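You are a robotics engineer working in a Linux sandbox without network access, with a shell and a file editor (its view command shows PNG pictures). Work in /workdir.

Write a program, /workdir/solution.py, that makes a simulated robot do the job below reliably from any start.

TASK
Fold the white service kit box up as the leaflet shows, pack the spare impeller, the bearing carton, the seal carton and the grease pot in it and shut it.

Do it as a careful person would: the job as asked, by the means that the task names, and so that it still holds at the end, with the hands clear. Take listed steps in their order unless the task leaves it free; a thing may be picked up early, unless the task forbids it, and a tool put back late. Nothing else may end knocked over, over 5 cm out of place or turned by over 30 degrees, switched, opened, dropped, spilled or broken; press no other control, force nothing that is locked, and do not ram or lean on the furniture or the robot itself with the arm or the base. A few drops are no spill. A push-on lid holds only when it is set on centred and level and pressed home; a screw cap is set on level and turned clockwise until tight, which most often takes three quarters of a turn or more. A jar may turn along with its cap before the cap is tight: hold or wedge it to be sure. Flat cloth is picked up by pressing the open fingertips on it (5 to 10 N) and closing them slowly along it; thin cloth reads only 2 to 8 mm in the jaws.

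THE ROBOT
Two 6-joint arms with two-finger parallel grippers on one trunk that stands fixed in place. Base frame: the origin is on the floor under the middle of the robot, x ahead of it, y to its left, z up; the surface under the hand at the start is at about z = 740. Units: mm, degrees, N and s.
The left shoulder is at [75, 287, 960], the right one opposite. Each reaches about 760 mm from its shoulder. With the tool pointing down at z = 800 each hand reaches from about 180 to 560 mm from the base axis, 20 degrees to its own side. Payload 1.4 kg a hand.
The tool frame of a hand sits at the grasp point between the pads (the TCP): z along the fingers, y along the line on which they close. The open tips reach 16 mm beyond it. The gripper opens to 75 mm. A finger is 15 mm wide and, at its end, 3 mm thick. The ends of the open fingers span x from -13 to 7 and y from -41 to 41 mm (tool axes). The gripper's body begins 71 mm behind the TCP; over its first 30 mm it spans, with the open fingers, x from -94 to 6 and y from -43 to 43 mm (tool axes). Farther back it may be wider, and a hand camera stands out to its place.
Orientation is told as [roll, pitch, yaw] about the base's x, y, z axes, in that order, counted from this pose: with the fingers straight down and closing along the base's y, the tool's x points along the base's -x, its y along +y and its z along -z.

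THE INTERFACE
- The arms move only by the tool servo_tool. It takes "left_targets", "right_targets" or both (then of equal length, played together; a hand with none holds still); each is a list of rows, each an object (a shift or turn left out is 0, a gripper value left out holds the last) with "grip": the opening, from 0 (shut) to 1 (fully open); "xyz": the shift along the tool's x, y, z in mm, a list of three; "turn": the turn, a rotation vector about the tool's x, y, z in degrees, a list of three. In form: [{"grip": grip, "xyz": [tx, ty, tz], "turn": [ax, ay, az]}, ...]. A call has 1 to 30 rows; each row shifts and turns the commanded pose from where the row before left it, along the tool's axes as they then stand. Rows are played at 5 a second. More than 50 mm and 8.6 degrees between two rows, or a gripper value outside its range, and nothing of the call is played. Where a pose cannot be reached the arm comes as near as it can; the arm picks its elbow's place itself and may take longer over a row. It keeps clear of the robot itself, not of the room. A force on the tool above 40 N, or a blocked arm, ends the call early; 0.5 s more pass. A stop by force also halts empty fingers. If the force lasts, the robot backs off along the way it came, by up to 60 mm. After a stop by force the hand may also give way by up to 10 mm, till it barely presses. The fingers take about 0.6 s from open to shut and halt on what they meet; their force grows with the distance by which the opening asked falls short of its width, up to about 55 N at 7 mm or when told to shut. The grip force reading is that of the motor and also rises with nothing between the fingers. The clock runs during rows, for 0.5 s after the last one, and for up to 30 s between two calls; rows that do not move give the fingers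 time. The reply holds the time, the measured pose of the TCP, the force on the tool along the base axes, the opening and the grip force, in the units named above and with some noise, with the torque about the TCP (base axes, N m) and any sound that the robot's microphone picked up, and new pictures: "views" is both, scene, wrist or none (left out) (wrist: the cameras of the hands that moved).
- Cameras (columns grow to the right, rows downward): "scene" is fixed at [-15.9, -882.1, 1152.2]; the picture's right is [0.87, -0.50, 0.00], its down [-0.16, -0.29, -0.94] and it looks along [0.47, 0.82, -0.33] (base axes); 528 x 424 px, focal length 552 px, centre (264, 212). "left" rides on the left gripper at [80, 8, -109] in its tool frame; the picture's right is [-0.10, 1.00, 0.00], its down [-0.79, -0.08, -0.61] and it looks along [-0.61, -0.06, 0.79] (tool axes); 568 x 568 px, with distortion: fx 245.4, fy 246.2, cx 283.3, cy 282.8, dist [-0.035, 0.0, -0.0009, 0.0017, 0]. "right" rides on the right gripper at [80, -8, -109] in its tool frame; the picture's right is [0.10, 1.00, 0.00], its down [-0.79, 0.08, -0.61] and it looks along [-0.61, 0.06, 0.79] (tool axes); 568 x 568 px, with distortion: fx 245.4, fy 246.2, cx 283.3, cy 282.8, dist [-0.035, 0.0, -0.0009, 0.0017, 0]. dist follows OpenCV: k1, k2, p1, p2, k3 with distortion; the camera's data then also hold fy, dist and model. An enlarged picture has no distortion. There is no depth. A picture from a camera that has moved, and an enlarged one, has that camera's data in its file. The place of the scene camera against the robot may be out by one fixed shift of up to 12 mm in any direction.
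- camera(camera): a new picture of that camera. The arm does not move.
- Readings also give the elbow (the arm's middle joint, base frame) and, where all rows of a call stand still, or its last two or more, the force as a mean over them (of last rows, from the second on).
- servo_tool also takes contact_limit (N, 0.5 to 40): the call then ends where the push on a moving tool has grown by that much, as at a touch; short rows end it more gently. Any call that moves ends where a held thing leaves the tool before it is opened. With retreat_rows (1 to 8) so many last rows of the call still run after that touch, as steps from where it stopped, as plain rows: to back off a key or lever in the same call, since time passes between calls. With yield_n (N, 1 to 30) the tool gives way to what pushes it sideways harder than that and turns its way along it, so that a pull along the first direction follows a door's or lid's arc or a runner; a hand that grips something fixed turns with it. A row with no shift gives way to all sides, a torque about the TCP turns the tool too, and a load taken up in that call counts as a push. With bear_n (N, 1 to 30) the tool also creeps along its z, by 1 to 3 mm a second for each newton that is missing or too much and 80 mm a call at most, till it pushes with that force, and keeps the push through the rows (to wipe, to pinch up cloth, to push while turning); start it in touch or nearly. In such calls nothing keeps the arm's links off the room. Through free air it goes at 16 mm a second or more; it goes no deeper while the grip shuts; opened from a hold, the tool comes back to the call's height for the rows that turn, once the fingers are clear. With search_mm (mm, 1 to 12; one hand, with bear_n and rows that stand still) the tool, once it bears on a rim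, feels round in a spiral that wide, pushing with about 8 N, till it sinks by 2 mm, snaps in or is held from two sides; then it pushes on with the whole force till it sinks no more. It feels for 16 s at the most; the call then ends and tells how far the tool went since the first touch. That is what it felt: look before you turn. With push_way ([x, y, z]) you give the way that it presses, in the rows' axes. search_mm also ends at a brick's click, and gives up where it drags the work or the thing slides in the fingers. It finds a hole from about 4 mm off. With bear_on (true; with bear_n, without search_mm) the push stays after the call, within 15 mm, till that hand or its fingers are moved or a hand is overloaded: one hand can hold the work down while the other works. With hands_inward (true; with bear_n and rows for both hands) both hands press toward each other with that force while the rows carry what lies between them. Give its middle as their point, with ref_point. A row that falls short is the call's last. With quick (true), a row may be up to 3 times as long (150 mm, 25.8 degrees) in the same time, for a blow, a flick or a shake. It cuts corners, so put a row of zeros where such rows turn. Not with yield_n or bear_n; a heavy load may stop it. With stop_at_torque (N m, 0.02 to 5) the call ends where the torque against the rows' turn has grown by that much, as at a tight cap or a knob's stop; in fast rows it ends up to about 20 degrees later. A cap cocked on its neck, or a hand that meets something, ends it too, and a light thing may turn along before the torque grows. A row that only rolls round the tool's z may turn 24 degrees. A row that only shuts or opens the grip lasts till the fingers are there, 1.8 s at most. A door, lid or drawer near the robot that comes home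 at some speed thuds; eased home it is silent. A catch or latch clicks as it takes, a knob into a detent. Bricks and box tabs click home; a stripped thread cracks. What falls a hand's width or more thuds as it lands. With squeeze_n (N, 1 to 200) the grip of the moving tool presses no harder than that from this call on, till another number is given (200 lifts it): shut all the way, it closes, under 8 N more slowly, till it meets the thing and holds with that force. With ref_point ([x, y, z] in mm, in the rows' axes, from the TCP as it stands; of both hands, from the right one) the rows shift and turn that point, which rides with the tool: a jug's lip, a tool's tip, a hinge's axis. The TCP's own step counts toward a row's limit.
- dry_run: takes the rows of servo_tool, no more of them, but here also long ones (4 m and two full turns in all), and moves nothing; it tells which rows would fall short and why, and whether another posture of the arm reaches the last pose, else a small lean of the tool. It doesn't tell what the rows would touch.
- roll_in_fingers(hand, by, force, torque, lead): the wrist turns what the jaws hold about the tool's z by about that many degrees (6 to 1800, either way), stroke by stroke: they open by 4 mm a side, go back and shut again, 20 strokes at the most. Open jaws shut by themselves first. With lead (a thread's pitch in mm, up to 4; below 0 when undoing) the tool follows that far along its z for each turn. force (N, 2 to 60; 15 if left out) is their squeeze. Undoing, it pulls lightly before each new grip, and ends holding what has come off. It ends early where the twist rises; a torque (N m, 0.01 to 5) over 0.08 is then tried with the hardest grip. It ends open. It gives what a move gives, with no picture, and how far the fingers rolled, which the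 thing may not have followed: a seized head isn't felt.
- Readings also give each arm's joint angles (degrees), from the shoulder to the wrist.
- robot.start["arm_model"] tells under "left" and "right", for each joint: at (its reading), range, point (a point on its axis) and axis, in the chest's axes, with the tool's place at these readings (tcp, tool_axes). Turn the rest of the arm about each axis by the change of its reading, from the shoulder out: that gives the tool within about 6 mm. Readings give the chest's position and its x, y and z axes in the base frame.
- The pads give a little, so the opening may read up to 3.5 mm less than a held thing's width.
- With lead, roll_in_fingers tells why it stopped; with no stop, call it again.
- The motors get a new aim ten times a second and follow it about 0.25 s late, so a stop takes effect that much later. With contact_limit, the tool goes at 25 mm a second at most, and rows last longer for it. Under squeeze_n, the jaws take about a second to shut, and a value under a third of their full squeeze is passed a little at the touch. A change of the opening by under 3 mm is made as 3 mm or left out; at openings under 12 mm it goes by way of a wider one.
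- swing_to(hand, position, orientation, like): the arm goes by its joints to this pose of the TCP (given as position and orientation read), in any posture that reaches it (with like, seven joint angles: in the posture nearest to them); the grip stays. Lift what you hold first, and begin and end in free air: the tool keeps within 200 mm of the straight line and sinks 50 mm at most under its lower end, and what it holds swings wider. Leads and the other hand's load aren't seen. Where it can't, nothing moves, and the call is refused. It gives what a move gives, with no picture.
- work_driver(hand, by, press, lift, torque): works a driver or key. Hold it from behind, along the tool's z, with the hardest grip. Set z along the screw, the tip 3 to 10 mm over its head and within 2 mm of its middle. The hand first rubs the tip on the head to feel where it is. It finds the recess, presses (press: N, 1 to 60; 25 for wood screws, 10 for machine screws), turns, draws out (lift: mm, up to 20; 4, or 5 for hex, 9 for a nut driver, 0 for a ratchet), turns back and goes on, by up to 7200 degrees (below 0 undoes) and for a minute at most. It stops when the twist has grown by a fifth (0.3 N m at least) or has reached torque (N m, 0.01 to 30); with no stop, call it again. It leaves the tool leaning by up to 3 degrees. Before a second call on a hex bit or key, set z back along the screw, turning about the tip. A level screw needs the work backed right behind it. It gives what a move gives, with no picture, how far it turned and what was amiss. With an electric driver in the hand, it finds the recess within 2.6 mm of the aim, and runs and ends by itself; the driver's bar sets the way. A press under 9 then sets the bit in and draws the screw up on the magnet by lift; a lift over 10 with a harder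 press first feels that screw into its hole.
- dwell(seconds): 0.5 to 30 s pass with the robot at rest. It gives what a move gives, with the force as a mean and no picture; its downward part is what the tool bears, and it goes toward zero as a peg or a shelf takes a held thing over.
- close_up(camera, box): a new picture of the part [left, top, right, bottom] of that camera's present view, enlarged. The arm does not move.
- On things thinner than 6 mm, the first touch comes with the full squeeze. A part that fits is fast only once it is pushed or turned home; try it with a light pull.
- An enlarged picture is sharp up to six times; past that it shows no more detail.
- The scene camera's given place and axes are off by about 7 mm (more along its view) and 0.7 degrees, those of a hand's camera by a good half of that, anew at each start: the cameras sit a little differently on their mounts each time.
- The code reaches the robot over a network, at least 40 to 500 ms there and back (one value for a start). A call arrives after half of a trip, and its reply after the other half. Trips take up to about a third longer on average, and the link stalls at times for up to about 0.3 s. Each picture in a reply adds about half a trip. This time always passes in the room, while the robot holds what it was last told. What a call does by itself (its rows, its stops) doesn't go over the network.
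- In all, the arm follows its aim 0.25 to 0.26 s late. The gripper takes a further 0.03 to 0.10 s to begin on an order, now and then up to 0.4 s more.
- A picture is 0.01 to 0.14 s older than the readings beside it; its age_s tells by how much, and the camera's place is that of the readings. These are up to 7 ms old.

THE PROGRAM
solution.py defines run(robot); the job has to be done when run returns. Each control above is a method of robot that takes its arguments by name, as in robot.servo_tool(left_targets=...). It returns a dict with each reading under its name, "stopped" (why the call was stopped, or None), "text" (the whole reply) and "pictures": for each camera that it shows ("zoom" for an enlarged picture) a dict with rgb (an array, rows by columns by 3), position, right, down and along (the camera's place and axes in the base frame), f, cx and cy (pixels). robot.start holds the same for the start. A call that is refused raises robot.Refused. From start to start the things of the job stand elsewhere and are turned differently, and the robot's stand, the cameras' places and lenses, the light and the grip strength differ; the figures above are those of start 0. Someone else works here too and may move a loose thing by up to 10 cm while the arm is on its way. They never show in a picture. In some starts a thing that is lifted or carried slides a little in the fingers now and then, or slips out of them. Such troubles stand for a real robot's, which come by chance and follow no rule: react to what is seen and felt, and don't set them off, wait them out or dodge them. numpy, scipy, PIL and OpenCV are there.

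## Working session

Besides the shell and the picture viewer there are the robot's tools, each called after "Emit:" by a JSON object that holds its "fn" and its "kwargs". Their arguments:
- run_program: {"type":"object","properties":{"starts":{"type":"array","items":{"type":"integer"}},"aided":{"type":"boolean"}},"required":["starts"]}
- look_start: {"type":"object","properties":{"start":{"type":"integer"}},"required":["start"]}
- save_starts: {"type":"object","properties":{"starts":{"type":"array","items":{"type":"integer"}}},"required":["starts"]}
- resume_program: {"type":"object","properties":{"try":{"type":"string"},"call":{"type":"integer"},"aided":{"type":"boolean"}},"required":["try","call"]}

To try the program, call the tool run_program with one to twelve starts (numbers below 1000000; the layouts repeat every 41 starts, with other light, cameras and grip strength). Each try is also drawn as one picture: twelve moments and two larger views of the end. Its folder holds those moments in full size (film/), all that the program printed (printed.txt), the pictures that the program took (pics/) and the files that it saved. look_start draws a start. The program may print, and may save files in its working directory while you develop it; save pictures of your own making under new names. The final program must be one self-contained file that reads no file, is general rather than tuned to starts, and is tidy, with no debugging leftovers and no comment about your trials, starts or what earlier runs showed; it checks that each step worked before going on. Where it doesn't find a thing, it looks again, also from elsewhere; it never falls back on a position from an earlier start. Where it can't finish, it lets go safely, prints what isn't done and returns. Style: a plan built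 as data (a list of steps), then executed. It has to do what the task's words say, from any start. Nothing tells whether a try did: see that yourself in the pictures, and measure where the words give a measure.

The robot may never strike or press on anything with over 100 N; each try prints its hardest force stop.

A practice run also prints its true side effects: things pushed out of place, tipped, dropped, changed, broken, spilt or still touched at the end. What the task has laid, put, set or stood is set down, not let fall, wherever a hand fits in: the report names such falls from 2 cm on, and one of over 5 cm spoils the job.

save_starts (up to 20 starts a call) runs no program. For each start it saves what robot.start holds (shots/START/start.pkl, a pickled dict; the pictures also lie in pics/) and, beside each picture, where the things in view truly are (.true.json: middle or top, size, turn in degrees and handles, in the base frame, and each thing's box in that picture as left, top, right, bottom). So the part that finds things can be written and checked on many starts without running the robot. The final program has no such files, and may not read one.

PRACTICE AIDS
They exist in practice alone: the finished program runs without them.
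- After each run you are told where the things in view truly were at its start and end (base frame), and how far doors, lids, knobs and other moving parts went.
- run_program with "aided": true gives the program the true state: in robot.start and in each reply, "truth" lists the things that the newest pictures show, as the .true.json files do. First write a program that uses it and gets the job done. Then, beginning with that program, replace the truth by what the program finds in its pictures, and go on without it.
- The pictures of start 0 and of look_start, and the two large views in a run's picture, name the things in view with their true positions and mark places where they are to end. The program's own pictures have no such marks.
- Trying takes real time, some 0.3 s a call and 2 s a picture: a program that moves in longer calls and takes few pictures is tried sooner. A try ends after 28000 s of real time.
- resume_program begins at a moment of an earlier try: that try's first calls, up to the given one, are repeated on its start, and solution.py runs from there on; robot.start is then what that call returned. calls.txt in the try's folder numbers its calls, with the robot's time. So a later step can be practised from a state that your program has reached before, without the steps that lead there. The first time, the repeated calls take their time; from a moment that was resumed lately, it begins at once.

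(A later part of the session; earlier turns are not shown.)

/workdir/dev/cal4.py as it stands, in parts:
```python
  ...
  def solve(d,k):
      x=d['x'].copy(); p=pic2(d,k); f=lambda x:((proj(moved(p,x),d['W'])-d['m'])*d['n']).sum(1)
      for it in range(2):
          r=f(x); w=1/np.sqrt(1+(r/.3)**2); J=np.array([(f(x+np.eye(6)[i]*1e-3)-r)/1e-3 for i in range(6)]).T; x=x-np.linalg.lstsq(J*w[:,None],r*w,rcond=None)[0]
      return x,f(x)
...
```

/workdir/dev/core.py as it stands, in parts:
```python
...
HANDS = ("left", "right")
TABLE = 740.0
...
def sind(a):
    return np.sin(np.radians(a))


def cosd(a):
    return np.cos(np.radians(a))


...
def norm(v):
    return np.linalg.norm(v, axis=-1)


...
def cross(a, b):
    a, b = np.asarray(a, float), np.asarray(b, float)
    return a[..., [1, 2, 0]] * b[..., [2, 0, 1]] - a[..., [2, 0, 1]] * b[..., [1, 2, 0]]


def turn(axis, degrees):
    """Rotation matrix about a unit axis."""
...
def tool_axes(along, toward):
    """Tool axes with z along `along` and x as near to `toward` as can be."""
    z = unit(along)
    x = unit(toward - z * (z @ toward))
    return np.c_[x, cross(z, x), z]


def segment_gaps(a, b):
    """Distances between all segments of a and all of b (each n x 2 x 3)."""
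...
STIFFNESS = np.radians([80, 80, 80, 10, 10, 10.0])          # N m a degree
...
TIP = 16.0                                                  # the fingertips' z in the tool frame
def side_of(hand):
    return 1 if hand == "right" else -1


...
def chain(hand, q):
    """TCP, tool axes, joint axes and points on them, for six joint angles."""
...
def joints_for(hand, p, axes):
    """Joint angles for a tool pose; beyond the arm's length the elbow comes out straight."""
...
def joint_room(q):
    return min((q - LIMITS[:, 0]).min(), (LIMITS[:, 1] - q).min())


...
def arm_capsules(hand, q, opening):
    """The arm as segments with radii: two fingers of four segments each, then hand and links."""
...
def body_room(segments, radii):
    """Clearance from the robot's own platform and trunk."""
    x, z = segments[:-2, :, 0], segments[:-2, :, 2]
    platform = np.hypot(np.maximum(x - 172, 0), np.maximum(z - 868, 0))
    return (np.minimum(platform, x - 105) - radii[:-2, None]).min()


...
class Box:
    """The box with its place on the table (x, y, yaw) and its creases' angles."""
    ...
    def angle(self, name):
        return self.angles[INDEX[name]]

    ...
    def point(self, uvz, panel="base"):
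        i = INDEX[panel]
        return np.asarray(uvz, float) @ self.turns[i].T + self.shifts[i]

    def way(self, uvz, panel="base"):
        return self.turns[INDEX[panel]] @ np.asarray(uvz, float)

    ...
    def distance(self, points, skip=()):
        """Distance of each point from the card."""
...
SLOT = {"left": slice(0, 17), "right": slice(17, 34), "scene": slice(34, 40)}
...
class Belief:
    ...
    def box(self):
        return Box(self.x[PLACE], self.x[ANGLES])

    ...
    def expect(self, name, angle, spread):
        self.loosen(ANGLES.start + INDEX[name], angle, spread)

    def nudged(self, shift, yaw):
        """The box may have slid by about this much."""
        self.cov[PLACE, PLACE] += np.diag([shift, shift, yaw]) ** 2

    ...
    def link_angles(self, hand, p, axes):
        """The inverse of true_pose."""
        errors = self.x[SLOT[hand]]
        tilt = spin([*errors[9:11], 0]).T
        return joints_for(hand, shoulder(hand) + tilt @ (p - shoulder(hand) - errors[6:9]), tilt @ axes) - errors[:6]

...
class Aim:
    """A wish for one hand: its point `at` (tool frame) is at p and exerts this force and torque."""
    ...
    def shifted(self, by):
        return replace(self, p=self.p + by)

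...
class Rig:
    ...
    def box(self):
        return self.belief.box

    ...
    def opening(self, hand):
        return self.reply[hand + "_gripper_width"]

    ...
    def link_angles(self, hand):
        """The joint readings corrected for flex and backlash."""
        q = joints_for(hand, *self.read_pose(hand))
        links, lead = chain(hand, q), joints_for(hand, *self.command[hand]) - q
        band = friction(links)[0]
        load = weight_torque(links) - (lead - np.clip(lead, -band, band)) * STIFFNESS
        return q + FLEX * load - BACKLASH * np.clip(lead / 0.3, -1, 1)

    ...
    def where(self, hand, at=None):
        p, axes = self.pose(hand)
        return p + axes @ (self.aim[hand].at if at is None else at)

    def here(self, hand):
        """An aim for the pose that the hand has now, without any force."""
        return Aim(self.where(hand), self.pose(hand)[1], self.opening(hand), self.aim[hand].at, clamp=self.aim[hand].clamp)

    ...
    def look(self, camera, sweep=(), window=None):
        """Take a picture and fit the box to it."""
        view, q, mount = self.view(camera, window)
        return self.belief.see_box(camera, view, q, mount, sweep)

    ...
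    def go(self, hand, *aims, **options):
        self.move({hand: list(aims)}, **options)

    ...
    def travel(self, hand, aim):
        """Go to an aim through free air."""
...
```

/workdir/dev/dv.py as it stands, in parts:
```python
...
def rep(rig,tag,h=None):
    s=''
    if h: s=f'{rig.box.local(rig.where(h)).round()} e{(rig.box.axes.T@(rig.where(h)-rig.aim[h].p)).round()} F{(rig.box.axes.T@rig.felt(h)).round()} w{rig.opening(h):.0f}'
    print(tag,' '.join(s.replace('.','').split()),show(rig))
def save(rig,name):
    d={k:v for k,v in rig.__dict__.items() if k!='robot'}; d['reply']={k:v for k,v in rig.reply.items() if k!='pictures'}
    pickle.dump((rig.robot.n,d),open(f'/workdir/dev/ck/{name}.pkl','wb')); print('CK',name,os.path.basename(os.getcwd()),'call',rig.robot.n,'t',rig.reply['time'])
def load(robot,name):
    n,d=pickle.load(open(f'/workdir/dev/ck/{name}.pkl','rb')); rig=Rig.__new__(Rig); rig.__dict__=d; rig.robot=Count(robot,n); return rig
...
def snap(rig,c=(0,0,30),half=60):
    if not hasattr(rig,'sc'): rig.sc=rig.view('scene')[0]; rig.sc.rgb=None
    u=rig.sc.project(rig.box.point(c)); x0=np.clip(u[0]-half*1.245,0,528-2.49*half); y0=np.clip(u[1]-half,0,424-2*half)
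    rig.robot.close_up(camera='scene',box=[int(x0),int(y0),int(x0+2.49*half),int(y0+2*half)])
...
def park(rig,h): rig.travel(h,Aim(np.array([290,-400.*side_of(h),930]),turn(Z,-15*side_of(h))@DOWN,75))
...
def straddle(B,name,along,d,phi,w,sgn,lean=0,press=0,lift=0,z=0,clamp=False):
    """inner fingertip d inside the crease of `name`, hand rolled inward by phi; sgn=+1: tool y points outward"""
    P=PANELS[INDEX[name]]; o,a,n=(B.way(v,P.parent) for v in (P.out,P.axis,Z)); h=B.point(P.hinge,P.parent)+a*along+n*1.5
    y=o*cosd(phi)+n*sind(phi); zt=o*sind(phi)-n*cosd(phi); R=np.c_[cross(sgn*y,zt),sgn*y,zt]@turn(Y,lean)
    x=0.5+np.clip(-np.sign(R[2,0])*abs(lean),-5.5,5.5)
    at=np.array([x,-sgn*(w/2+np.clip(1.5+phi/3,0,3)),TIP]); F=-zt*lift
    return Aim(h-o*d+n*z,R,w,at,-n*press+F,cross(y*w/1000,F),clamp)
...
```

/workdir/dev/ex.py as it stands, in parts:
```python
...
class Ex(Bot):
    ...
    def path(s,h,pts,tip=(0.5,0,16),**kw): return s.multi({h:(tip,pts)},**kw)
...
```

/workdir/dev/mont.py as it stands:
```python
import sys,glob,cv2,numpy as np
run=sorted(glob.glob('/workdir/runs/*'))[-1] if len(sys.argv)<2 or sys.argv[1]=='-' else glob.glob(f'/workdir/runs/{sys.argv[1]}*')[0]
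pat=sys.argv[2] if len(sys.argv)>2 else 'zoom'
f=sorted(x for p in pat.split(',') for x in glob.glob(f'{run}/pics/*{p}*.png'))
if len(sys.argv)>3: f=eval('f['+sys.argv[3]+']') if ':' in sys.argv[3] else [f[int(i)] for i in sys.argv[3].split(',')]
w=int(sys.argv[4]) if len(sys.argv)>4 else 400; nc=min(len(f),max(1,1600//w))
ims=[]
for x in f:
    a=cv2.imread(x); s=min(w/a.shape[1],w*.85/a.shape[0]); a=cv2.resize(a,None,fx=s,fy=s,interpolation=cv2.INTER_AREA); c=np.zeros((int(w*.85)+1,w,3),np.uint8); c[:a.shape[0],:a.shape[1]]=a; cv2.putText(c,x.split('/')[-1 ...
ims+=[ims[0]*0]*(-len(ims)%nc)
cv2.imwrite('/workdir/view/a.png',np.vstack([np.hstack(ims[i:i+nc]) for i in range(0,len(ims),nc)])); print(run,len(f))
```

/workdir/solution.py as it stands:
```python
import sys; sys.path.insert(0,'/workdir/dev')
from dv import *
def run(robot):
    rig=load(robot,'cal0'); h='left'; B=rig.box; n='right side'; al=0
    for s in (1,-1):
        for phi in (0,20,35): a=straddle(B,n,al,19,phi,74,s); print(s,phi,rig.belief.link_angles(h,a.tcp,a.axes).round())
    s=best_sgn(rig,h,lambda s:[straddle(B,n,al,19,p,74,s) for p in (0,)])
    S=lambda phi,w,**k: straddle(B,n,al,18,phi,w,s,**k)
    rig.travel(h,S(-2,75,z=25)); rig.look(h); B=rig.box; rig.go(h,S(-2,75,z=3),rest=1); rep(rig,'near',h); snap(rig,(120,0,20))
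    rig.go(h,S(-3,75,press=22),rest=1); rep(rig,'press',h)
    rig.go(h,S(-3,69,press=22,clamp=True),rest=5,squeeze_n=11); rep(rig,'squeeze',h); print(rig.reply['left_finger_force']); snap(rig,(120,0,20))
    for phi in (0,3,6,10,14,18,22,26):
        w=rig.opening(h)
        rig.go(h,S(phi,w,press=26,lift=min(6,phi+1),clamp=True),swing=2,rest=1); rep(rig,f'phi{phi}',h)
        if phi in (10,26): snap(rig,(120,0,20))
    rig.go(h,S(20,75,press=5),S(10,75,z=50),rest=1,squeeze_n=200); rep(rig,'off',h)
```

View /workdir/view/a.png

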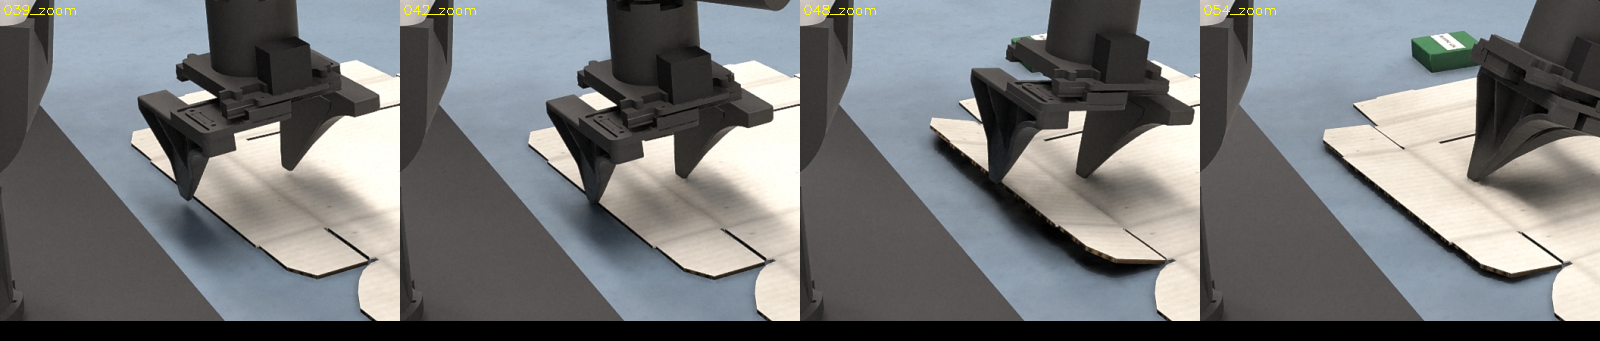

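```bash
cd /workdir
cat > dev/s1.py <<'EOF'
import sys; sys.path.insert(0,'/workdir/dev')
from dv import *
import itertools
def cmdq(h,a):
    q=joints_for(h,a.tcp,a.axes); L=chain(h,q); push=cross(L[2],a.p-L[3])@a.force/1000+L[2]@a.torque
    return q,q+push/STIFFNESS*1.1
def score(h,aims):
    s=99
    for a in aims:
        q,c=cmdq(h,a); s=min(s,joint_room(q),joint_room(c))
        if s<-20: break
        seg,rad=arm_capsules(h,c,a.opening); s=min(s,body_room(seg,rad)/2)
        seg,rad=arm_capsules(h,q,a.opening); s=min(s,(seg[[2,6,8,9,10,12,13,14,15]][:,:,2].min(1)-rad[[2,6,8,9,10,12,13,14,15]]).min()-TABLE-3)
    return s
def best(B,n,strokes):
    o=[]
    for h,s,lean,al in itertools.product(HANDS,(1,-1),(-25,-12,0,15,30,45),(-50,0,50)):
        o.append((round(score(h,[straddle(B,n,al,d,phi,w,s,lean,24,5) for d,phi,w in strokes])),h[0],s,lean,al))
    return max(o)
if __name__=='__main__':
  for yaw in (180,160):
    for x in (340,370,400,430):
        for y in (0,70):
            B=Box([x,y,yaw],np.zeros(15))
            print(yaw,x,y,[best(B,n,st) for n in ('right side','left side') for st in ([(18,0,75),(18,18,70)],[(22,0,75),(22,38,50),(45,32,20)])])
EOF
time python3 dev/s1.py; python3 - <<'EOF'
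import sys; sys.path.insert(0,'/workdir/dev')
import json,glob,numpy as np
for s in range(40):
    T={}
    for f in glob.glob(f'/workdir/shots/{s}/pics/*.true.json'):
        for t in json.load(open(f))['things']: T[t['name']]=t
    o=[]
    for n in ('white service kit box','spare impeller','bearing carton','seal carton','grease pot'):
        t=T.get(n); o.append('-' if t is None else f"{t['centre'][0]:.0f},{t['centre'][1]:.0f}"+(f",{t['yaw']%360:.0f}" if 'box' in n else ''))
    print(s,*o,end=' | ' if s%2==0 else '\n')
EOF
```

```text
180 340 0 [(-6, 'r', 1, 30, 0), (-6, 'r', 1, 15, -50), (39, 'r', -1, -25, 50), (26, 'r', -1, -12, 50)]
180 340 70 [(-5, 'l', -1, 30, 50), (-4, 'l', -1, 30, 50), (39, 'r', -1, -25, 50), (26, 'r', -1, -12, 50)]
180 370 0 [(2, 'r', 1, 15, 0), (-1, 'r', 1, 0, 0), (39, 'r', -1, -25, 50), (31, 'r', -1, -25, 50)]
180 370 70 [(2, 'r', 1, 15, -50), (4, 'l', -1, 15, 50), (39, 'l', 1, -25, 50), (31, 'r', -1, -25, 50)]
180 400 0 [(16, 'r', 1, 15, -50), (6, 'r', 1, -12, 0), (34, 'r', -1, -25, 50), (31, 'r', -1, -25, 50)]
180 400 70 [(16, 'l', -1, 15, 0), (10, 'l', -1, 0, 50), (39, 'l', 1, -25, -50), (31, 'l', 1, -25, 0)]
180 430 0 [(23, 'r', 1, 0, -50), (12, 'r', 1, -25, 0), (15, 'r', -1, -25, 50), (18, 'r', -1, -25, 50)]
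180 430 70 [(23, 'l', -1, 0, -50), (12, 'r', 1, -25, -50), (30, 'l', 1, -25, -50), (31, 'l', 1, -25, -50)]
160 340 0 [(1, 'r', 1, 0, 50), (2, 'r', 1, 0, 50), (39, 'r', -1, -25, 50), (30, 'r', -1, -25, -50)]
160 340 70 [(-1, 'l', 1, 30, 50), (-2, 'r', 1, -12, 50), (39, 'r', -1, -25, 50), (29, 'r', -1, -25, -50)]
160 370 0 [(14, 'r', 1, 0, 50), (10, 'r', 1, -12, 50), (39, 'r', -1, -25, 50), (31, 'r', -1, -25, 0)]
160 370 70 [(9, 'r', 1, -12, 50), (6, 'l', 1, 15, 50), (39, 'r', -1, -25, 50), (31, 'r', -1, -25, 0)]
160 400 0 [(21, 'r', 1, -12, 50), (14, 'r', 1, -12, 0), (39, 'r', -1, -25, 50), (31, 'r', -1, -25, 50)]
160 400 70 [(16, 'l', 1, 15, 50), (15, 'r', 1, -25, 50), (39, 'r', -1, -25, 50), (31, 'r', -1, -25, 50)]
160 430 0 [(30, 'r', 1, -12, 50), (26, 'r', 1, -25, 50), (39, 'r', -1, -25, 50), (31, 'r', -1, -25, 50)]
160 430 70 [(27, 'r', 1, -12, 0), (20, 'r', 1, -12, -50), (34, 'r', -1, -25, 50), (31, 'r', -1, -25, 50)]
0 428,18,185 639,179 424,270 508,-498 302,-366 | 1 303,37,160 312,327 402,371 394,-254 491,-368
2 347,-36,356 278,384 529,403 370,-483 576,-304 | 3 457,82,128 501,423 406,441 560,-317 629,-109
4 507,15,339 630,474 444,457 395,-246 479,-410 | 5 434,-55,181 476,215 301,314 235,-425 529,-462
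6 405,146,161 472,438 663,285 286,-243 435,-305 | 7 400,70,209 371,379 685,239 596,-380 580,-478
8 479,188,182 293,406 635,452 363,-293 584,-229 | 9 279,80,161 522,451 294,429 505,-390 458,-271
10 537,98,190 498,389 607,359 410,-272 481,-371 | 11 368,-59,167 573,204 398,228 252,-504 454,-420
12 493,14,175 663,334 490,362 587,-373 706,-292 | 13 442,-117,173 489,325 645,295 534,-567 685,-310
14 460,13,191 481,412 620,283 593,-372 341,-362 | 15 496,25,146 652,462 376,387 672,-128 551,-245
16 463,70,191 576,346 442,455 660,-323 690,-157 | 17 495,155,165 669,476 459,466 783,-175 405,-334
18 482,8,181 295,215 502,305 605,-459 475,-528 | 19 507,74,189 546,373 683,306 603,-396 607,-314
20 311,-22,183 272,350 393,259 593,-341 295,-496 | 21 455,115,178 594,342 411,358 414,-418 430,-341
22 435,94,147 540,331 343,387 440,-268 606,-367 | 23 520,30,4 552,481 453,406 585,-280 369,-182
24 445,14,195 597,208 431,265 671,-366 669,-517 | 25 447,-72,179 555,248 430,305 478,-496 676,-432
26 460,41,174 427,385 259,420 663,-337 389,-386 | 27 363,-40,149 333,351 326,264 560,-447 546,-217
28 422,-38,176 314,265 458,341 446,-508 649,-327 | 29 434,29,15 613,423 308,416 618,-248 429,-305
30 425,-117,5 514,319 613,284 614,-419 506,-391 | 31 380,-19,160 527,243 339,342 533,-446 450,-475
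32 359,-86,10 505,233 475,395 357,-470 283,-484 | 33 507,124,161 503,443 322,339 513,-251 479,-430
34 416,52,143 481,323 214,363 358,-358 567,-391 | 35 405,153,142 560,427 447,399 352,-220 513,-141
36 502,-59,149 641,172 461,240 645,-524 663,-317 | 37 316,30,190 550,205 312,330 378,-448 247,-363
38 391,-161,349 382,307 282,250 412,-440 544,-425 | 39 362,41,175 386,339 623,296 351,-364 486,-484
real	0m3.333s
user	0m3.421s
sys	0m0.048s
```

```bash
cd /workdir && cat > dev/e12.py <<'EOF'
import sys; sys.path.insert(0,'/workdir/dev')
from dv import *
import s1
def run(robot):
    rig=load(robot,'cal0'); B=rig.box; n='right side'
    sc,h,s,lean,al=s1.best(B,n,[(18,0,75),(22,38,50),(45,32,20)]); print(sc,h,s,lean,al); h='left' if h=='l' else 'right'
    if h=='right': park(rig,'left')
    def S(d,phi,w,**k): return straddle(rig.box,n,al,d,phi,w,s,lean,**k)
    def R(t): rep(rig,t,h)
    rig.travel(h,S(18,-2,75,z=25)); rig.look(h); snap(rig,(120,0,20))
    def grab(d,phi=-3):
        rig.go(h,S(d,phi,75,z=3),S(d,phi,75,press=22)); rig.go(h,S(d,phi,68,press=22,clamp=True),rest=4,squeeze_n=10); R(f'grab{d}')
    def off(d,phi,back):
        w=rig.opening(h); rig.go(h,S(d,phi,w,press=22,lift=4,clamp=True),S(d,back,w,press=15,clamp=True),S(d,back,75,press=8),S(d,back,75,z=3),rest=2); R('off')
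    grab(18); rig.go(h,S(18,0,68,press=25,lift=3,clamp=True),S(18,11,66,press=25,lift=6,clamp=True),swing=3); R('s1'); off(18,11,2)
    grab(18)
    for phi in (14,26,38): rig.go(h,S(18,phi,rig.opening(h),press=25,lift=6,clamp=True),swing=3); R(f's2 {phi}')
    snap(rig,(120,0,20)); off(18,38,12)
    grab(23,0)
    for phi in (15,28,38): rig.go(h,S(23,phi,rig.opening(h),press=25,lift=5,clamp=True),swing=3); R(f's3 {phi}')
    rig.go(h,rig.aim[h],rest=5); R('wait'); snap(rig,(120,0,20))
    rig.go(h,S(23,38,rig.opening(h),press=25,lift=3),S(23,25,75,press=8),S(23,15,75,z=5),rest=2,squeeze_n=200); R('off'); save(rig,'s3')
    rig.go(h,S(45,15,75,z=5),S(45,15,75,press=25),S(45,32,75,press=28,lift=2)); R('s4')
    for w in (60,50,40,30,22,16,11): rig.go(h,S(45,32,w,press=28,lift=(60-w)/8),rest=1); R(f'w{w}'); 
    snap(rig,(120,0,20))
    rig.go(h,S(45,32,75,press=15),S(45,15,75,z=5),S(30,5,75,z=80),rest=2); R('off'); snap(rig,(120,0,20))
EOF
cp dev/e12.py solution.py
```

```text
(no output)
```

Emit:
{"fn": "resume_program", "kwargs": {"try": "019_start0", "call": 25, "aided": true}}

```text
start 0: the program ran to its end; ended at 110 s after 34 calls; force stops 0; side effects: none; picture: runs/021_start0/film.png
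truly, at the start (base frame, mm): white service kit box middle [428.0, 18.0, 741.0], turned -175.0 degrees; spare impeller middle [639.0, 179.0, 749.0], turned 109.0 degrees; white service kit box inside top [428.0, 16.0, 743.0], turned -175.0 degrees; bearing carton middle [424.0, 270.0, 748.0], turned -92.0 degrees; seal carton middle [508.0, -498.0, 749.0], turned -111.0 degrees; grease pot middle [302.0, -366.0, 749.0], turned -155.0 degrees; white service kit box right lid wing middle [334.0, -213.0, 741.0], turned to 0.0 degrees (shut 90.0, open 0.0); white service kit box lid middle [446.0, -201.0, 741.0], turned to 0.0 degrees (shut 90.0, open 0.0); white service kit box lid flap middle [454.0, -303.0, 741.0], turned to 0.0 degrees (shut 90.0, open 0.0); white service kit box right back ear middle [315.0, -104.0, 741.0], turned to 0.0 degrees (shut 90.0, open 0.0); white service kit box right front ear middle [297.0, 120.0, 741.0], turned to -0.0 degrees (shut 90.0, open 0.0); white service kit box back wall middle [437.0, -94.0, 741.0], turned to -0.0 degrees (shut 90.0, open 0.0); white service kit box right side middle [306.0, 8.0, 741.0], turned to 0.0 degrees (shut 90.0, open 0.0); white service kit box left lid wing middle [557.0, -195.0, 741.0], turned to 0.0 degrees (shut 90.0, open 0.0); white service kit box front wall middle [419.0, 130.0, 741.0], turned to -0.0 degrees (shut 90.0, open 0.0); white service kit box wall top middle [416.0, 158.0, 741.0], turned to -0.0 degrees (shut 90.0, open 0.0)
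truly, at the end (base frame, mm): white service kit box middle [434.0, 20.0, 741.0], turned -176.0 degrees; spare impeller middle [639.0, 179.0, 749.0], turned 109.0 degrees; white service kit box inside top [434.0, 19.0, 743.0], turned -176.0 degrees; bearing carton middle [424.0, 270.0, 748.0], turned -92.0 degrees; seal carton middle [508.0, -498.0, 749.0], turned -111.0 degrees; grease pot middle [302.0, -366.0, 749.0], turned -155.0 degrees; white service kit box right side middle [314.0, 12.0, 752.0], turned to 25.4 degrees (shut 90.0, open 0.0); white service kit box right back ear middle [322.0, -100.0, 753.0], turned to 0.2 degrees (shut 90.0, open 0.0); white service kit box back wall middle [442.0, -92.0, 742.0], turned to 0.0 degrees (shut 90.0, open 0.0); white service kit box right front ear middle [306.0, 124.0, 752.0], turned to -0.0 degrees (shut 90.0, open 0.0); white service kit box right lid wing middle [338.0, -210.0, 742.0], turned to 0.0 degrees (shut 90.0, open 0.0); white service kit box front wall middle [426.0, 132.0, 742.0], turned to 0.3 degrees (shut 90.0, open 0.0); white service kit box lid middle [449.0, -198.0, 742.0], turned to -0.0 degrees (shut 90.0, open 0.0); white service kit box wall top middle [423.0, 161.0, 742.0], turned to -0.0 degrees (shut 90.0, open 0.0); white service kit box left side middle [555.0, 29.0, 742.0], turned to 0.0 degrees (shut 90.0, open 0.0); white service kit box left back ear middle [563.0, -82.0, 742.0], turned to 0.1 degrees (shut 90.0, open 0.0)
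truly, parts that move: white service kit box right lid wing turns from 90 (shut) to 0 (open) degrees: 0 at the start, 0 to 0 on the way, 0 at the end; white service kit box lid turns from 90 (shut) to 0 (open) degrees: 0 at the start, -0.3 to 0 on the way, -0 at the end; white service kit box lid flap turns from 90 (shut) to 0 (open) degrees: 0 at the start, 0 to 0 on the way, 0 at the end; white service kit box right back ear turns from 90 (shut) to 0 (open) degrees: 0 at the start, 0 to 0.2 on the way, 0.2 at the end; white service kit box right front ear turns from 90 (shut) to 0 (open) degrees: -0 at the start, -0 to -0 on the way, -0 at the end; white service kit box back wall turns from 90 (shut) to 0 (open) degrees: -0 at the start, -0 to 0.3 on the way, 0 at the end; white service kit box right side turns from 90 (shut) to 0 (open) degrees: 0 at the start, 0 to 63.7 on the way, 25.4 at the end; white service kit box left lid wing turns from 90 (shut) to 0 (open) degrees: 0 at the start, 0 to 0 on the way, 0 at the end
12 l -1 -25 -50
grab18 [84 41 -2] e[ 6 -9 -5] F[ -1 1 -25] w64 box=(426,18,741,-175,0)
s1 [80 43 1] e[ 1 -7 -2] F[ -0 2 -22] w63 RS=17
off [80 43 6] e[ 1 -7 0] F[ 0 -0 1] w75 RS=3
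grab18 [85 41 -1] e[ 6 -9 -4] F[ -0 1 -26] w63 box=(425,18,741,-175,0)
s2 14 [83 42 1] e[ 4 -8 -2] F[ -1 1 -21] w61 RS=26
s2 26 [83 41 0] e[ 4 -9 -3] F[ -3 1 -21] w59 RS=40
s2 38 [85 41 0] e[ 6 -9 -3] F[ -4 2 -20] w56 RS=55
off [86 41 3] e[ 7 -9 -3] F[ 1 -1 0] w75 RS=25 box=(429,18,742,-176,0)
grab23 [79 44 0] e[ 6 -6 -3] F[ -1 1 -24] w58 box=(428,18,741,-176,0)
s3 15 [81 45 1] e[ 8 -5 -2] F[ -2 0 -23] w54 RS=45
s3 28 [84 44 -1] e[11 -6 -4] F[ -2 -0 -21] w48 RS=56 box=(431,19,741,-176,0)
s3 38 [89 44 1] e[15 -6 -2] F[ -5 1 -22] w44 RS=64 box=(434,19,741,-176,0)
wait [89 44 1] e[15 -6 -2] F[ -5 0 -20] w44 
off [72 51 11] e[-1 1 3] F[ 3 -2 -0] w75 RS=33
CK s3 021_start0 call 48 t 93.5
s4 [58 49 1] e[ 6 -1 -2] F[ -2 -0 -28] w74 RS=25 box=(434,20,741,-176,0)
w60 [59 49 0] e[ 7 -1 -3] F[ -2 -0 -28] w58 
w50 [59 49 1] e[ 8 -1 -2] F[ -1 -2 -28] w49 
w40 [59 49 1] e[ 7 -1 -2] F[ -3 -1 -27] w38 
w30 [60 48 1] e[ 8 -2 -2] F[ -4 -0 -25] w29 
w22 [60 48 1] e[ 8 -2 -2] F[ -5 -1 -25] w20 
w16 [60 48 1] e[ 9 -2 -2] F[ -6 -1 -24] w15 
w11 [60 48 1] e[ 9 -2 -2] F[ -4 -1 -24] w9 
off [64 48 85] e[-3 -2 2] F[ 1 -2 -0] w75
```

```bash
cd /workdir && python3 dev/mont.py - zoom 0:8 400
```

```text
/workdir/runs/021_start0 5
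```

View /workdir/view/a.png

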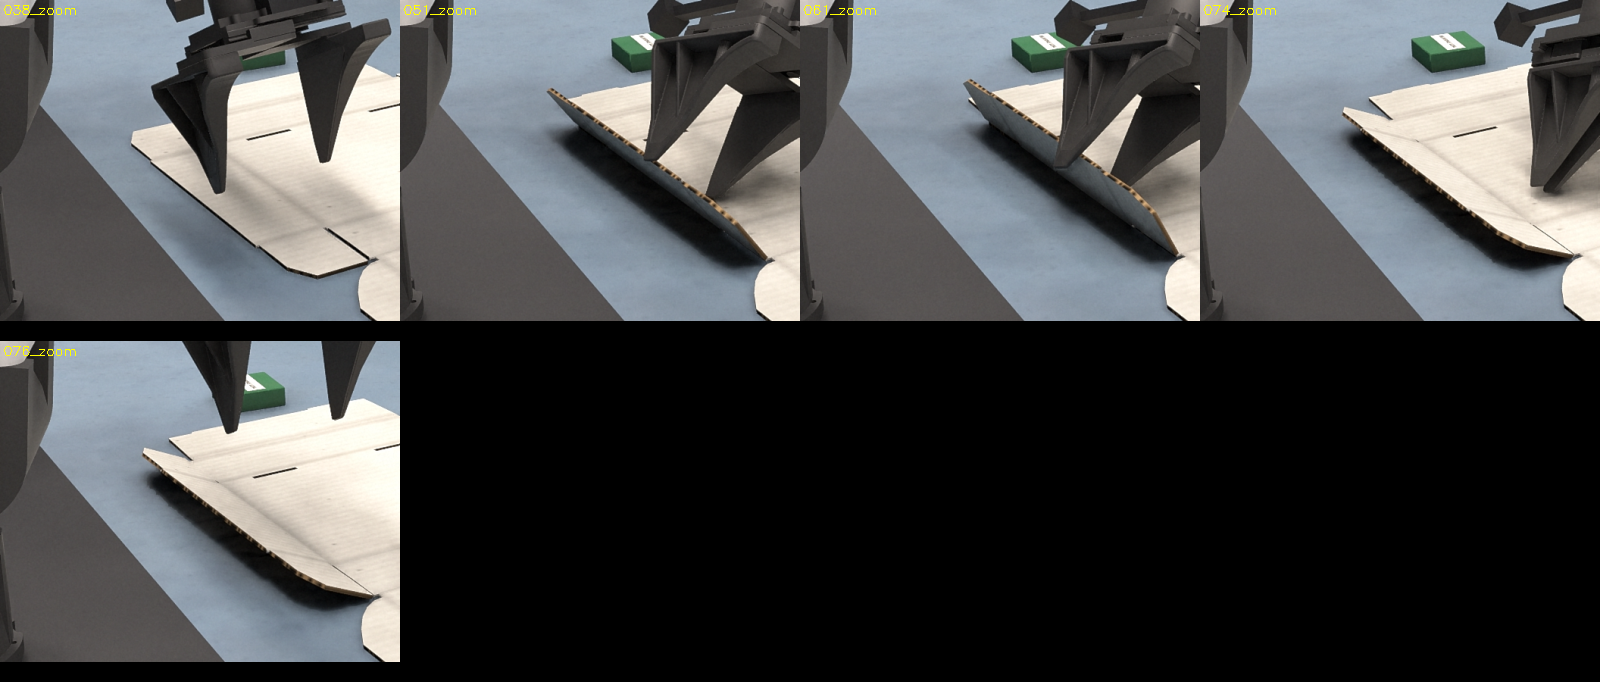

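```bash
cd /workdir && cat >> dev/dv.py <<'EOF'
def compliance(rig,h):
    L=chain(h,rig.wished[h]); J=cross(L[2],rig.aim[h].p-L[3])*np.pi/180
    return J.T@(J/STIFFNESS[:,None])/1000
def lead(rig,h,aim,extra,cap=25,gain=0.8,**k):
    rig.go(h,replace(aim,force=aim.force+extra),**k); e=aim.p-rig.where(h)
    extra=extra+gain*np.linalg.solve(compliance(rig,h),e); return extra*min(1,cap/max(norm(extra),1e-6))
EOF
cat > dev/e13.py <<'EOF'
import sys; sys.path.insert(0,'/workdir/dev')
from dv import *
def run(robot):
    rig=load(robot,'s3'); h='left'; g='right'; n='right side'
    rig.go(h,rig.here(h).shifted(90*Z)); rig.belief.expect(n,30,5); rig.belief.nudged(5,1); rig.look(h); B=rig.box; print(B.place,B.angle(n)); snap(rig,(100,0,20))
    hold=Aim(B.point([0,70,3]),tool_axes([0.1,0.3,-1],np.array([-1,-1,0.])),0)
    R=tool_axes([0,-0.2,-1],B.way([0,1,0.]))
    def P(th):
        r=52 if th<80 else 44; d=12 if th<80 else 0
        p=np.array([96.5+r*cosd(th),-55,1.5+r*sind(th)])+4.5*np.array([sind(th),0,-cosd(th)])*(1 if th<120 else .6)
        return Aim(B.point(p),R,0,np.array([0,0,TIP-d]))
    a=P(30).shifted(B.way([8,0,0.])); print(rig.belief.link_angles(h,a.tcp,a.axes))
    if joint_room(rig.belief.link_angles(h,a.tcp,a.axes))<5: R=R@turn(Z,180); a=P(30).shifted(B.way([8,0,0.]))
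    rig.travel(h,a.shifted(50*Z)); rig.travel(g,hold.shifted(30*Z)); rig.go(g,hold,replace(hold,force=-30*Z)); rep(rig,'hold',g)
    rig.go(h,a); ex=np.zeros(3)
    for th in (35,42,50,58,66,74,82,90,100,110,120,130,140,150,160,168,174):
        ex=lead(rig,h,P(th),ex); ex=lead(rig,h,P(th),ex); rep(rig,f't{th}',h)
        if th in (90,174): snap(rig,(100,0,20))
    a=rig.here(h); rig.go(h,a,replace(P(120),force=0*Z),P(80),P(80).shifted(60*Z),step=15); rep(rig,'off',h); rig.go(g,hold,hold.shifted(60*Z)); snap(rig,(100,0,20)); save(rig,'side1')
EOF
cp dev/e13.py solution.py
```

```text
(no output)
```

Emit:
{"fn": "resume_program", "kwargs": {"try": "021_start0", "call": 48, "aided": true}}

```text
start 0: the program crashed; ended at 107 s after 6 calls; force stops 0; side effects: sk box is still touched; picture: runs/022_start0/film.png
truly, at the start (base frame, mm): white service kit box middle [428.0, 18.0, 741.0], turned -175.0 degrees; spare impeller middle [639.0, 179.0, 749.0], turned 109.0 degrees; white service kit box inside top [428.0, 16.0, 743.0], turned -175.0 degrees; bearing carton middle [424.0, 270.0, 748.0], turned -92.0 degrees; seal carton middle [508.0, -498.0, 749.0], turned -111.0 degrees; grease pot middle [302.0, -366.0, 749.0], turned -155.0 degrees; white service kit box right lid wing middle [334.0, -213.0, 741.0], turned to 0.0 degrees (shut 90.0, open 0.0); white service kit box lid middle [446.0, -201.0, 741.0], turned to 0.0 degrees (shut 90.0, open 0.0); white service kit box lid flap middle [454.0, -303.0, 741.0], turned to 0.0 degrees (shut 90.0, open 0.0); white service kit box right back ear middle [315.0, -104.0, 741.0], turned to 0.0 degrees (shut 90.0, open 0.0); white service kit box right front ear middle [297.0, 120.0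, 741.0], turned to -0.0 degrees (shut 90.0, open 0.0); white service kit box back wall middle [437.0, -94.0, 741.0], turned to -0.0 degrees (shut 90.0, open 0.0); white service kit box right side middle [306.0, 8.0, 741.0], turned to 0.0 degrees (shut 90.0, open 0.0); white service kit box left lid wing middle [557.0, -195.0, 741.0], turned to 0.0 degrees (shut 90.0, open 0.0); white service kit box front wall middle [419.0, 130.0, 741.0], turned to -0.0 degrees (shut 90.0, open 0.0); white service kit box wall top middle [416.0, 158.0, 741.0], turned to -0.0 degrees (shut 90.0, open 0.0)
truly, at the end (base frame, mm): white service kit box middle [434.0, 19.0, 741.0], turned -176.0 degrees; spare impeller middle [639.0, 179.0, 749.0], turned 109.0 degrees; white service kit box inside top [434.0, 17.0, 743.0], turned -176.0 degrees; bearing carton middle [424.0, 270.0, 748.0], turned -92.0 degrees; seal carton middle [508.0, -498.0, 749.0], turned -111.0 degrees; grease pot middle [302.0, -366.0, 749.0], turned -155.0 degrees; white service kit box back wall middle [443.0, -93.0, 742.0], turned to 0.1 degrees (shut 90.0, open 0.0); white service kit box right front ear middle [307.0, 122.0, 755.0], turned to -0.0 degrees (shut 90.0, open 0.0); white service kit box right side middle [316.0, 10.0, 755.0], turned to 32.6 degrees (shut 90.0, open 0.0); white service kit box right back ear middle [325.0, -102.0, 755.0], turned to 0.2 degrees (shut 90.0, open 0.0); white service kit box left back ear middle [564.0, -83.0, 742.0], turned to 0.1 degrees (shut 90.0, open 0.0); white service kit box left side middle [556.0, 28.0, 742.0], turned to 0.1 degrees (shut 90.0, open 0.0); white service kit box lid middle [451.0, -200.0, 742.0], turned to -0.2 degrees (shut 90.0,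 open 0.0); white service kit box front wall middle [425.0, 131.0, 742.0], turned to 0.2 degrees (shut 90.0, open 0.0); white service kit box right lid wing middle [340.0, -212.0, 742.0], turned to 0.0 degrees (shut 90.0, open 0.0); white service kit box wall top middle [423.0, 160.0, 742.0], turned to -0.0 degrees (shut 90.0, open 0.0)
truly, parts that move: white service kit box right lid wing turns from 90 (shut) to 0 (open) degrees: 0 at the start, 0 to 0 on the way, 0 at the end; white service kit box lid turns from 90 (shut) to 0 (open) degrees: 0 at the start, -0.3 to 0 on the way, -0.2 at the end; white service kit box lid flap turns from 90 (shut) to 0 (open) degrees: 0 at the start, 0 to 0 on the way, 0 at the end; white service kit box right back ear turns from 90 (shut) to 0 (open) degrees: 0 at the start, 0 to 0.2 on the way, 0.2 at the end; white service kit box right front ear turns from 90 (shut) to 0 (open) degrees: -0 at the start, -0 to -0 on the way, -0 at the end; white service kit box back wall turns from 90 (shut) to 0 (open) degrees: -0 at the start, -0 to 0.3 on the way, 0.1 at the end; white service kit box right side turns from 90 (shut) to 0 (open) degrees: 0 at the start, 0 to 63.7 on the way, 32.6 at the end; white service kit box left lid wing turns from 90 (shut) to 0 (open) degrees: 0 at the start, 0 to 0 on the way, 0 at the end
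[ 432.8   22.1 -175.9] 34.22872062727434
[ 36.6  21.9 138.4  14.   80.5 133.9]
ODD 54 stopped in row 9 (right hand): the arm was blocked (hand on something outside); the commanded pose is now the measured one []
Traceback (most recent call last):
  File "solution.py", line 14, in run
    rig.travel(h,a.shifted(50*Z)); rig.travel(g,hold.shifted(30*Z)); rig.go(g,hold,replace(hold,force=-30*Z)); rep(rig,'hold',g)
                                                                     ~~~~~~^^^^^^^^^^^^^^^^^^^^^^^^^^^^^^^^^^
  File "/workdir/dev/core.py", line 757, in go
    self.move({hand: list(aims)}, **options)
    ~~~~~~~~~^^^^^^^^^^^^^^^^^^^^^^^^^^^^^^^
  File "/workdir/dev/core.py", line 727, in move
    self.play({hand: path + path[-1:] * rest for hand, path in poses.items()}, rows_per_call, **options)
    ~~~~~~~~~^^^^^^^^^^^^^^^^^^^^^^^^^^^^^^^^^^^^^^^^^^^^^^^^^^^^^^^^^^^^^^^^^^^^^^^^^^^^^^^^^^^^^^^^^^^
  File "/workdir/dev/core.py", line 754, in play
    raise Trouble(self.reply["stopped"] or "a move fell short")
core.Trouble: stopped in row 9 (right hand): the arm was blocked (hand on something outside); the commanded pose is now the measured one
```

```bash
cd /workdir && cat >> dev/dv.py <<'EOF'
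import itertools
def margins(rig,h,a,box=None,others=None):
    q=rig.belief.link_angles(h,a.tcp,a.axes); L=chain(h,q); push=cross(L[2],a.p-L[3])@a.force/1000+L[2]@a.torque
    c=q+push/STIFFNESS*1.1; off=rig.belief.x[SLOT[h]][:6]
    m={'joint':min(joint_room(q),joint_room(c)),'lag':(72-norm(chain(h,c)[0]-L[0]))/2}
    if m['joint']<-10: return m
    sc,rad=arm_capsules(h,c,a.opening); seg,rad=arm_capsules(h,q+off,a.opening); m['body']=min(body_room(sc,rad),body_room(seg,rad))/1.5
    pts=(seg[:,0]+(seg[:,1]-seg[:,0])*np.linspace(0,1,5)[:,None,None]).reshape(-1,3); r=np.tile(rad,5); far=(pts-a.tcp)@a.axes[:,2]<-12
    m['table']=(pts[far,2]-r[far]).min()-TABLE
    m['leaf']=(np.maximum(np.maximum(0.9*(575+0.45*(pts[:,2]-TABLE)-pts[:,0]),pts[:,2]-1020),abs(pts[:,1])-380)-r).min()/1.5
    if box is not None: m['card']=(box.distance(pts[far])-r[far]).min()*2
    if others is not None: m['arm']=min((segment_gaps(s,others[0])-rad[:,None]-others[1]).min() for s in (seg,sc))/2
    return m
def pick(rig,cands,others=None,tag=''):
    """cands: iterable of (key,hand,[(aim,box)])"""
    best=None
    for key,h,path in cands:
        M={}
        for a,b in path:
            for k,v in margins(rig,h,a,b,others).items(): M[k]=min(M.get(k,99),v)
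            s=-8*np.log(sum(np.exp(-v/8) for v in M.values()))
            if best and s<best[0]: break
        else: best=s,key,h,path,M
    print('pick',tag,best[1],best[2],{k:int(v) for k,v in best[4].items() if v<12}); return best[1:4]
def swept(rig,h,aims):
    S=[]
    for a in aims:
        q=rig.belief.link_angles(h,a.tcp,a.axes); L=chain(h,q); push=cross(L[2],a.p-L[3])@a.force/1000
        S+=[arm_capsules(h,q,a.opening),arm_capsules(h,q+push/STIFFNESS,a.opening)]
    return [np.concatenate(p) for p in zip(*S)]
def holder(rig,g,spots,F,others,box=None):
    def c():
        for sp,az,tx,ty in itertools.product(spots,range(0,360,45),(-.2,0,.2,.4),(-.2,0,.2,.4)):
            yield (sp,az,tx,ty),g,[(Aim(rig.box.point([*sp,3]),tool_axes([tx,ty*side_of(g),-1],turn(Z,az)@X),0,force=-F*Z),box or rig.box)]
    return pick(rig,c(),others,'hold')[2][0][0]
def press(rig,g,a):
    b=replace(a,force=0*Z); rig.travel(g,b.shifted(60*Z)); rig.go(g,b,a)
def unpress(rig,g):
    b=replace(rig.aim[g],force=0*Z); rig.go(g,b,b.shifted(70*Z),step=20)
EOF
cat > dev/e13.py <<'EOF'
import sys; sys.path.insert(0,'/workdir/dev')
from dv import *
def run(robot):
    rig=load(robot,'s3'); h='left'; g='right'; n='right side'
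    rig.go(h,rig.here(h).shifted(90*Z)); rig.belief.expect(n,30,5); rig.belief.nudged(5,1); rig.look(h); B=rig.box; print(B.place,B.angle(n)); snap(rig,(100,0,20))
    def P(th,R):
        r=52 if th<80 else 44; d=12 if th<80 else 0
        p=np.array([96.5+r*cosd(th),-55,1.5+r*sind(th)])+4.5*np.array([sind(th),0,-cosd(th)])*(1 if th<120 else .6)
        return Aim(B.point(p),R,0,np.array([0,0,TIP-d]))
    RR=[tool_axes(B.way([tu,tv,-1]),B.way([0,s,0.])) for s in (1,-1) for tv in (-.3,0,.3,.6) for tu in (0,-.2)]
    i,_,path=pick(rig,((i,h,[(replace(P(t,R),force=B.way([-sind(t),0,cosd(t)])*9),None) for t in (35,90,130,170)]) for i,R in enumerate(RR))); R=RR[i]
    hold=holder(rig,g,[(0,70),(-40,70),(0,130),(0,200)],26,swept(rig,h,[a for a,_ in path]))
    a=P(30,R).shifted(B.way([8,0,0.]))
    rig.travel(h,a.shifted(50*Z)); press(rig,g,hold); rep(rig,'hold',g)
    rig.go(h,a); ex=np.zeros(3)
    for th in (35,42,50,58,66,74,82,90,100,110,120,130,140,150,160,168,174):
        ex=lead(rig,h,P(th,R),ex); ex=lead(rig,h,P(th,R),ex); rep(rig,f't{th}',h)
        if th in (90,174): snap(rig,(100,0,20))
    a=rig.here(h); rig.go(h,a,P(120,R),P(80,R),P(80,R).shifted(60*Z),step=15); rep(rig,'off',h); unpress(rig,g); snap(rig,(100,0,20)); save(rig,'side1')
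EOF
cp dev/e13.py solution.py
```

```text
(no output)
```

Emit:
{"fn": "resume_program", "kwargs": {"try": "021_start0", "call": 48, "aided": true}}

```text
start 0: the program ran to its end; ended at 209 s after 46 calls; force stops 0; side effects: none; picture: runs/023_start0/film.png
truly, at the start (base frame, mm): white service kit box middle [428.0, 18.0, 741.0], turned -175.0 degrees; spare impeller middle [639.0, 179.0, 749.0], turned 109.0 degrees; white service kit box inside top [428.0, 16.0, 743.0], turned -175.0 degrees; bearing carton middle [424.0, 270.0, 748.0], turned -92.0 degrees; seal carton middle [508.0, -498.0, 749.0], turned -111.0 degrees; grease pot middle [302.0, -366.0, 749.0], turned -155.0 degrees; white service kit box right lid wing middle [334.0, -213.0, 741.0], turned to 0.0 degrees (shut 90.0, open 0.0); white service kit box lid middle [446.0, -201.0, 741.0], turned to 0.0 degrees (shut 90.0, open 0.0); white service kit box lid flap middle [454.0, -303.0, 741.0], turned to 0.0 degrees (shut 90.0, open 0.0); white service kit box right back ear middle [315.0, -104.0, 741.0], turned to 0.0 degrees (shut 90.0, open 0.0); white service kit box right front ear middle [297.0, 120.0, 741.0], turned to -0.0 degrees (shut 90.0, open 0.0); white service kit box back wall middle [437.0, -94.0, 741.0], turned to -0.0 degrees (shut 90.0, open 0.0); white service kit box right side middle [306.0, 8.0, 741.0], turned to 0.0 degrees (shut 90.0, open 0.0); white service kit box left lid wing middle [557.0, -195.0, 741.0], turned to 0.0 degrees (shut 90.0, open 0.0); white service kit box front wall middle [419.0, 130.0, 741.0], turned to -0.0 degrees (shut 90.0, open 0.0); white service kit box wall top middle [416.0, 158.0, 741.0], turned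 to -0.0 degrees (shut 90.0, open 0.0)
truly, at the end (base frame, mm): white service kit box middle [538.0, 26.0, 742.0], turned 158.0 degrees; spare impeller middle [719.0, 158.0, 749.0], turned 116.0 degrees; white service kit box inside top [537.0, 25.0, 743.0], turned 158.0 degrees; bearing carton middle [424.0, 270.0, 748.0], turned -92.0 degrees; seal carton middle [508.0, -498.0, 749.0], turned -111.0 degrees; grease pot middle [302.0, -366.0, 749.0], turned -155.0 degrees; white service kit box lid middle [455.0, -177.0, 741.0], turned to 0.0 degrees (shut 90.0, open 0.0); white service kit box right lid wing middle [350.0, -138.0, 742.0], turned to 0.5 degrees (shut 90.0, open 0.0); white service kit box back wall middle [496.0, -78.0, 742.0], turned to -0.0 degrees (shut 90.0, open 0.0); white service kit box lid flap middle [417.0, -272.0, 742.0], turned to 0.4 degrees (shut 90.0, open 0.0); white service kit box left lid wing middle [558.0, -222.0, 742.0], turned to 0.5 degrees (shut 90.0, open 0.0); white service kit box right side middle [427.0, 71.0, 753.0], turned to 27.5 degrees (shut 90.0, open 0.0); white service kit box right back ear middle [386.0, -32.0, 753.0], turned to 0.2 degrees (shut 90.0, open 0.0); white service kit box left back ear middle [609.0, -123.0, 742.0], turned to 0.0 degrees (shut 90.0, open 0.0); white service kit box right front ear middle [470.0, 176.0, 753.0], turned to -0.0 degrees (shut 90.0, open 0.0); white service kit box left side middle [651.0, -20.0, 742.0], turned to 1.2 degrees (shut 90.0, open 0.0)
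truly, parts that move: white service kit box right lid wing turns from 90 (shut) to 0 (open) degrees: 0 at the start, 0 to 0.5 on the way, 0.5 at the end; white service kit box lid turns from 90 (shut) to 0 (open) degrees: 0 at the start, -0.2 to 0.6 on the way, 0 at the end; white service kit box lid flap turns from 90 (shut) to 0 (open) degrees: 0 at the start, 0 to 0.4 on the way, 0.4 at the end; white service kit box right back ear turns from 90 (shut) to 0 (open) degrees: 0 at the start, 0 to 0.2 on the way, 0.2 at the end; white service kit box right front ear turns from 90 (shut) to 0 (open) degrees: -0 at the start, -0 to -0 on the way, -0 at the end; white service kit box back wall turns from 90 (shut) to 0 (open) degrees: -0 at the start, -0.8 to 0.2 on the way, -0 at the end; white service kit box right side turns from 90 (shut) to 0 (open) degrees: 0 at the start, 0 to 32.8 on the way, 27.5 at the end; white service kit box left lid wing turns from 90 (shut) to 0 (open) degrees: 0 at the start, 0 to 0.5 on the way, 0.5 at the end
[ 432.7   21.9 -175.9] 34.35753954208318
pick  9 left {'lag': 10}
pick hold ((0, 200), 180, 0, 0) right {'lag': 0}
hold [ 5 194 0] e[ 5 -6 -3] F[ -1 -1 -31] w0 RS=33 box=(434,19,741,-176,0)
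t35 [119 -76 13] e[-22 -21 -15] F[-5 -3 -3] w0 RS=14 box=(459,26,741,178,0)
t42 [115 -63 27] e[-23 -8 -6] F[-5 -2 -3] w0 RS=22 box=(461,27,742,178,0)
t50 [ 74 -61 42] e[-60 -6 4] F[-0 0 0] w0 RS=25
t58 [ 48 -61 65] e[-80 -6 22] F[-0 2 -1] w0 
t66 [ 40 -70 73] e[-81 -15 26] F[-0 2 -0] w0 
t74 [ 33 -84 74] e[-82 -29 24] F[-1 1 -1] w0 
t82 [ 19 -95 73] e[-88 -40 28] F[-1 2 -1] w0 
t90 [ 16 -101 77] e[-85 -46 31] F[-1 1 -1] w0 
t100 [ 9 -111 79] e[-84 -56 34] F[-1 2 0] w0 
t110 [ 4 -115 80] e[-82 -60 36] F[-1 2 0] w0 
t120 [ -3 -122 77] e[-80 -67 36] F[ 0 -0 -1] w0 box=(461,27,741,177,0)
t130 [ -10 -124 70] e[-80 -69 33] F[-0 -1 -1] w0 RS=32 box=(507,31,742,166,0)
t140 [ -15 -124 64] e[-80 -69 33] F[-1 1 -1] w0 box=(516,31,742,164,0)
t150 [ -19 -125 57] e[-79 -70 31] F[-0 0 -1] w0 box=(526,31,742,162,0)
t160 [ -21 -126 51] e[-77 -71 32] F[-2 1 -2] w0 box=(535,30,742,159,0)
t168 [ -22 -130 51] e[-76 -75 38] F[-1 -0 -1] w0 RS=30 box=(538,30,742,158,0)
t174 [ -18 -134 42] e[-71 -79 33] F[-1 1 0] w0 RS=28 box=(540,30,742,158,0)
off [108 -54 106] e[-1 1 1] F[-0 1 1] w0 LS=1
CK side1 023_start0 call 94 t 208.7
```

```bash
cd /workdir && sed -i 's|J=cross(L\[2\],rig.aim\[h\].p-L\[3\])\*np.pi/180|J=cross(L[2],rig.aim[h].p-L[3])|; s|return J.T@(J/STIFFNESS\[:,None\])/1000|return J.T@(J/STIFFNESS[:,None])/1000*np.pi/180|' dev/dv.py && sed -i 's|\[(0,70),(-40,70),(0,130),(0,200)\],26|[(0,70),(-40,70),(-60,40),(-30,110)],23|' dev/e13.py && sed -i 's|rep(rig,f.t{th}.,h)|rep(rig,f"t{th} {norm(ex):.0f}",h)|' dev/e13.py && cp dev/e13.py solution.py && cd dev && python3 -c "
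from dv import *
class R: pass
r=R(); r.start=0; r.Refused=0
rig=load(r,'s3'); print(compliance(rig,'left'))"
```

```text
[[ 8.3 -1.9  1.9]
 [-1.9  7.7 -2.6]
 [ 1.9 -2.6  3.2]]
```

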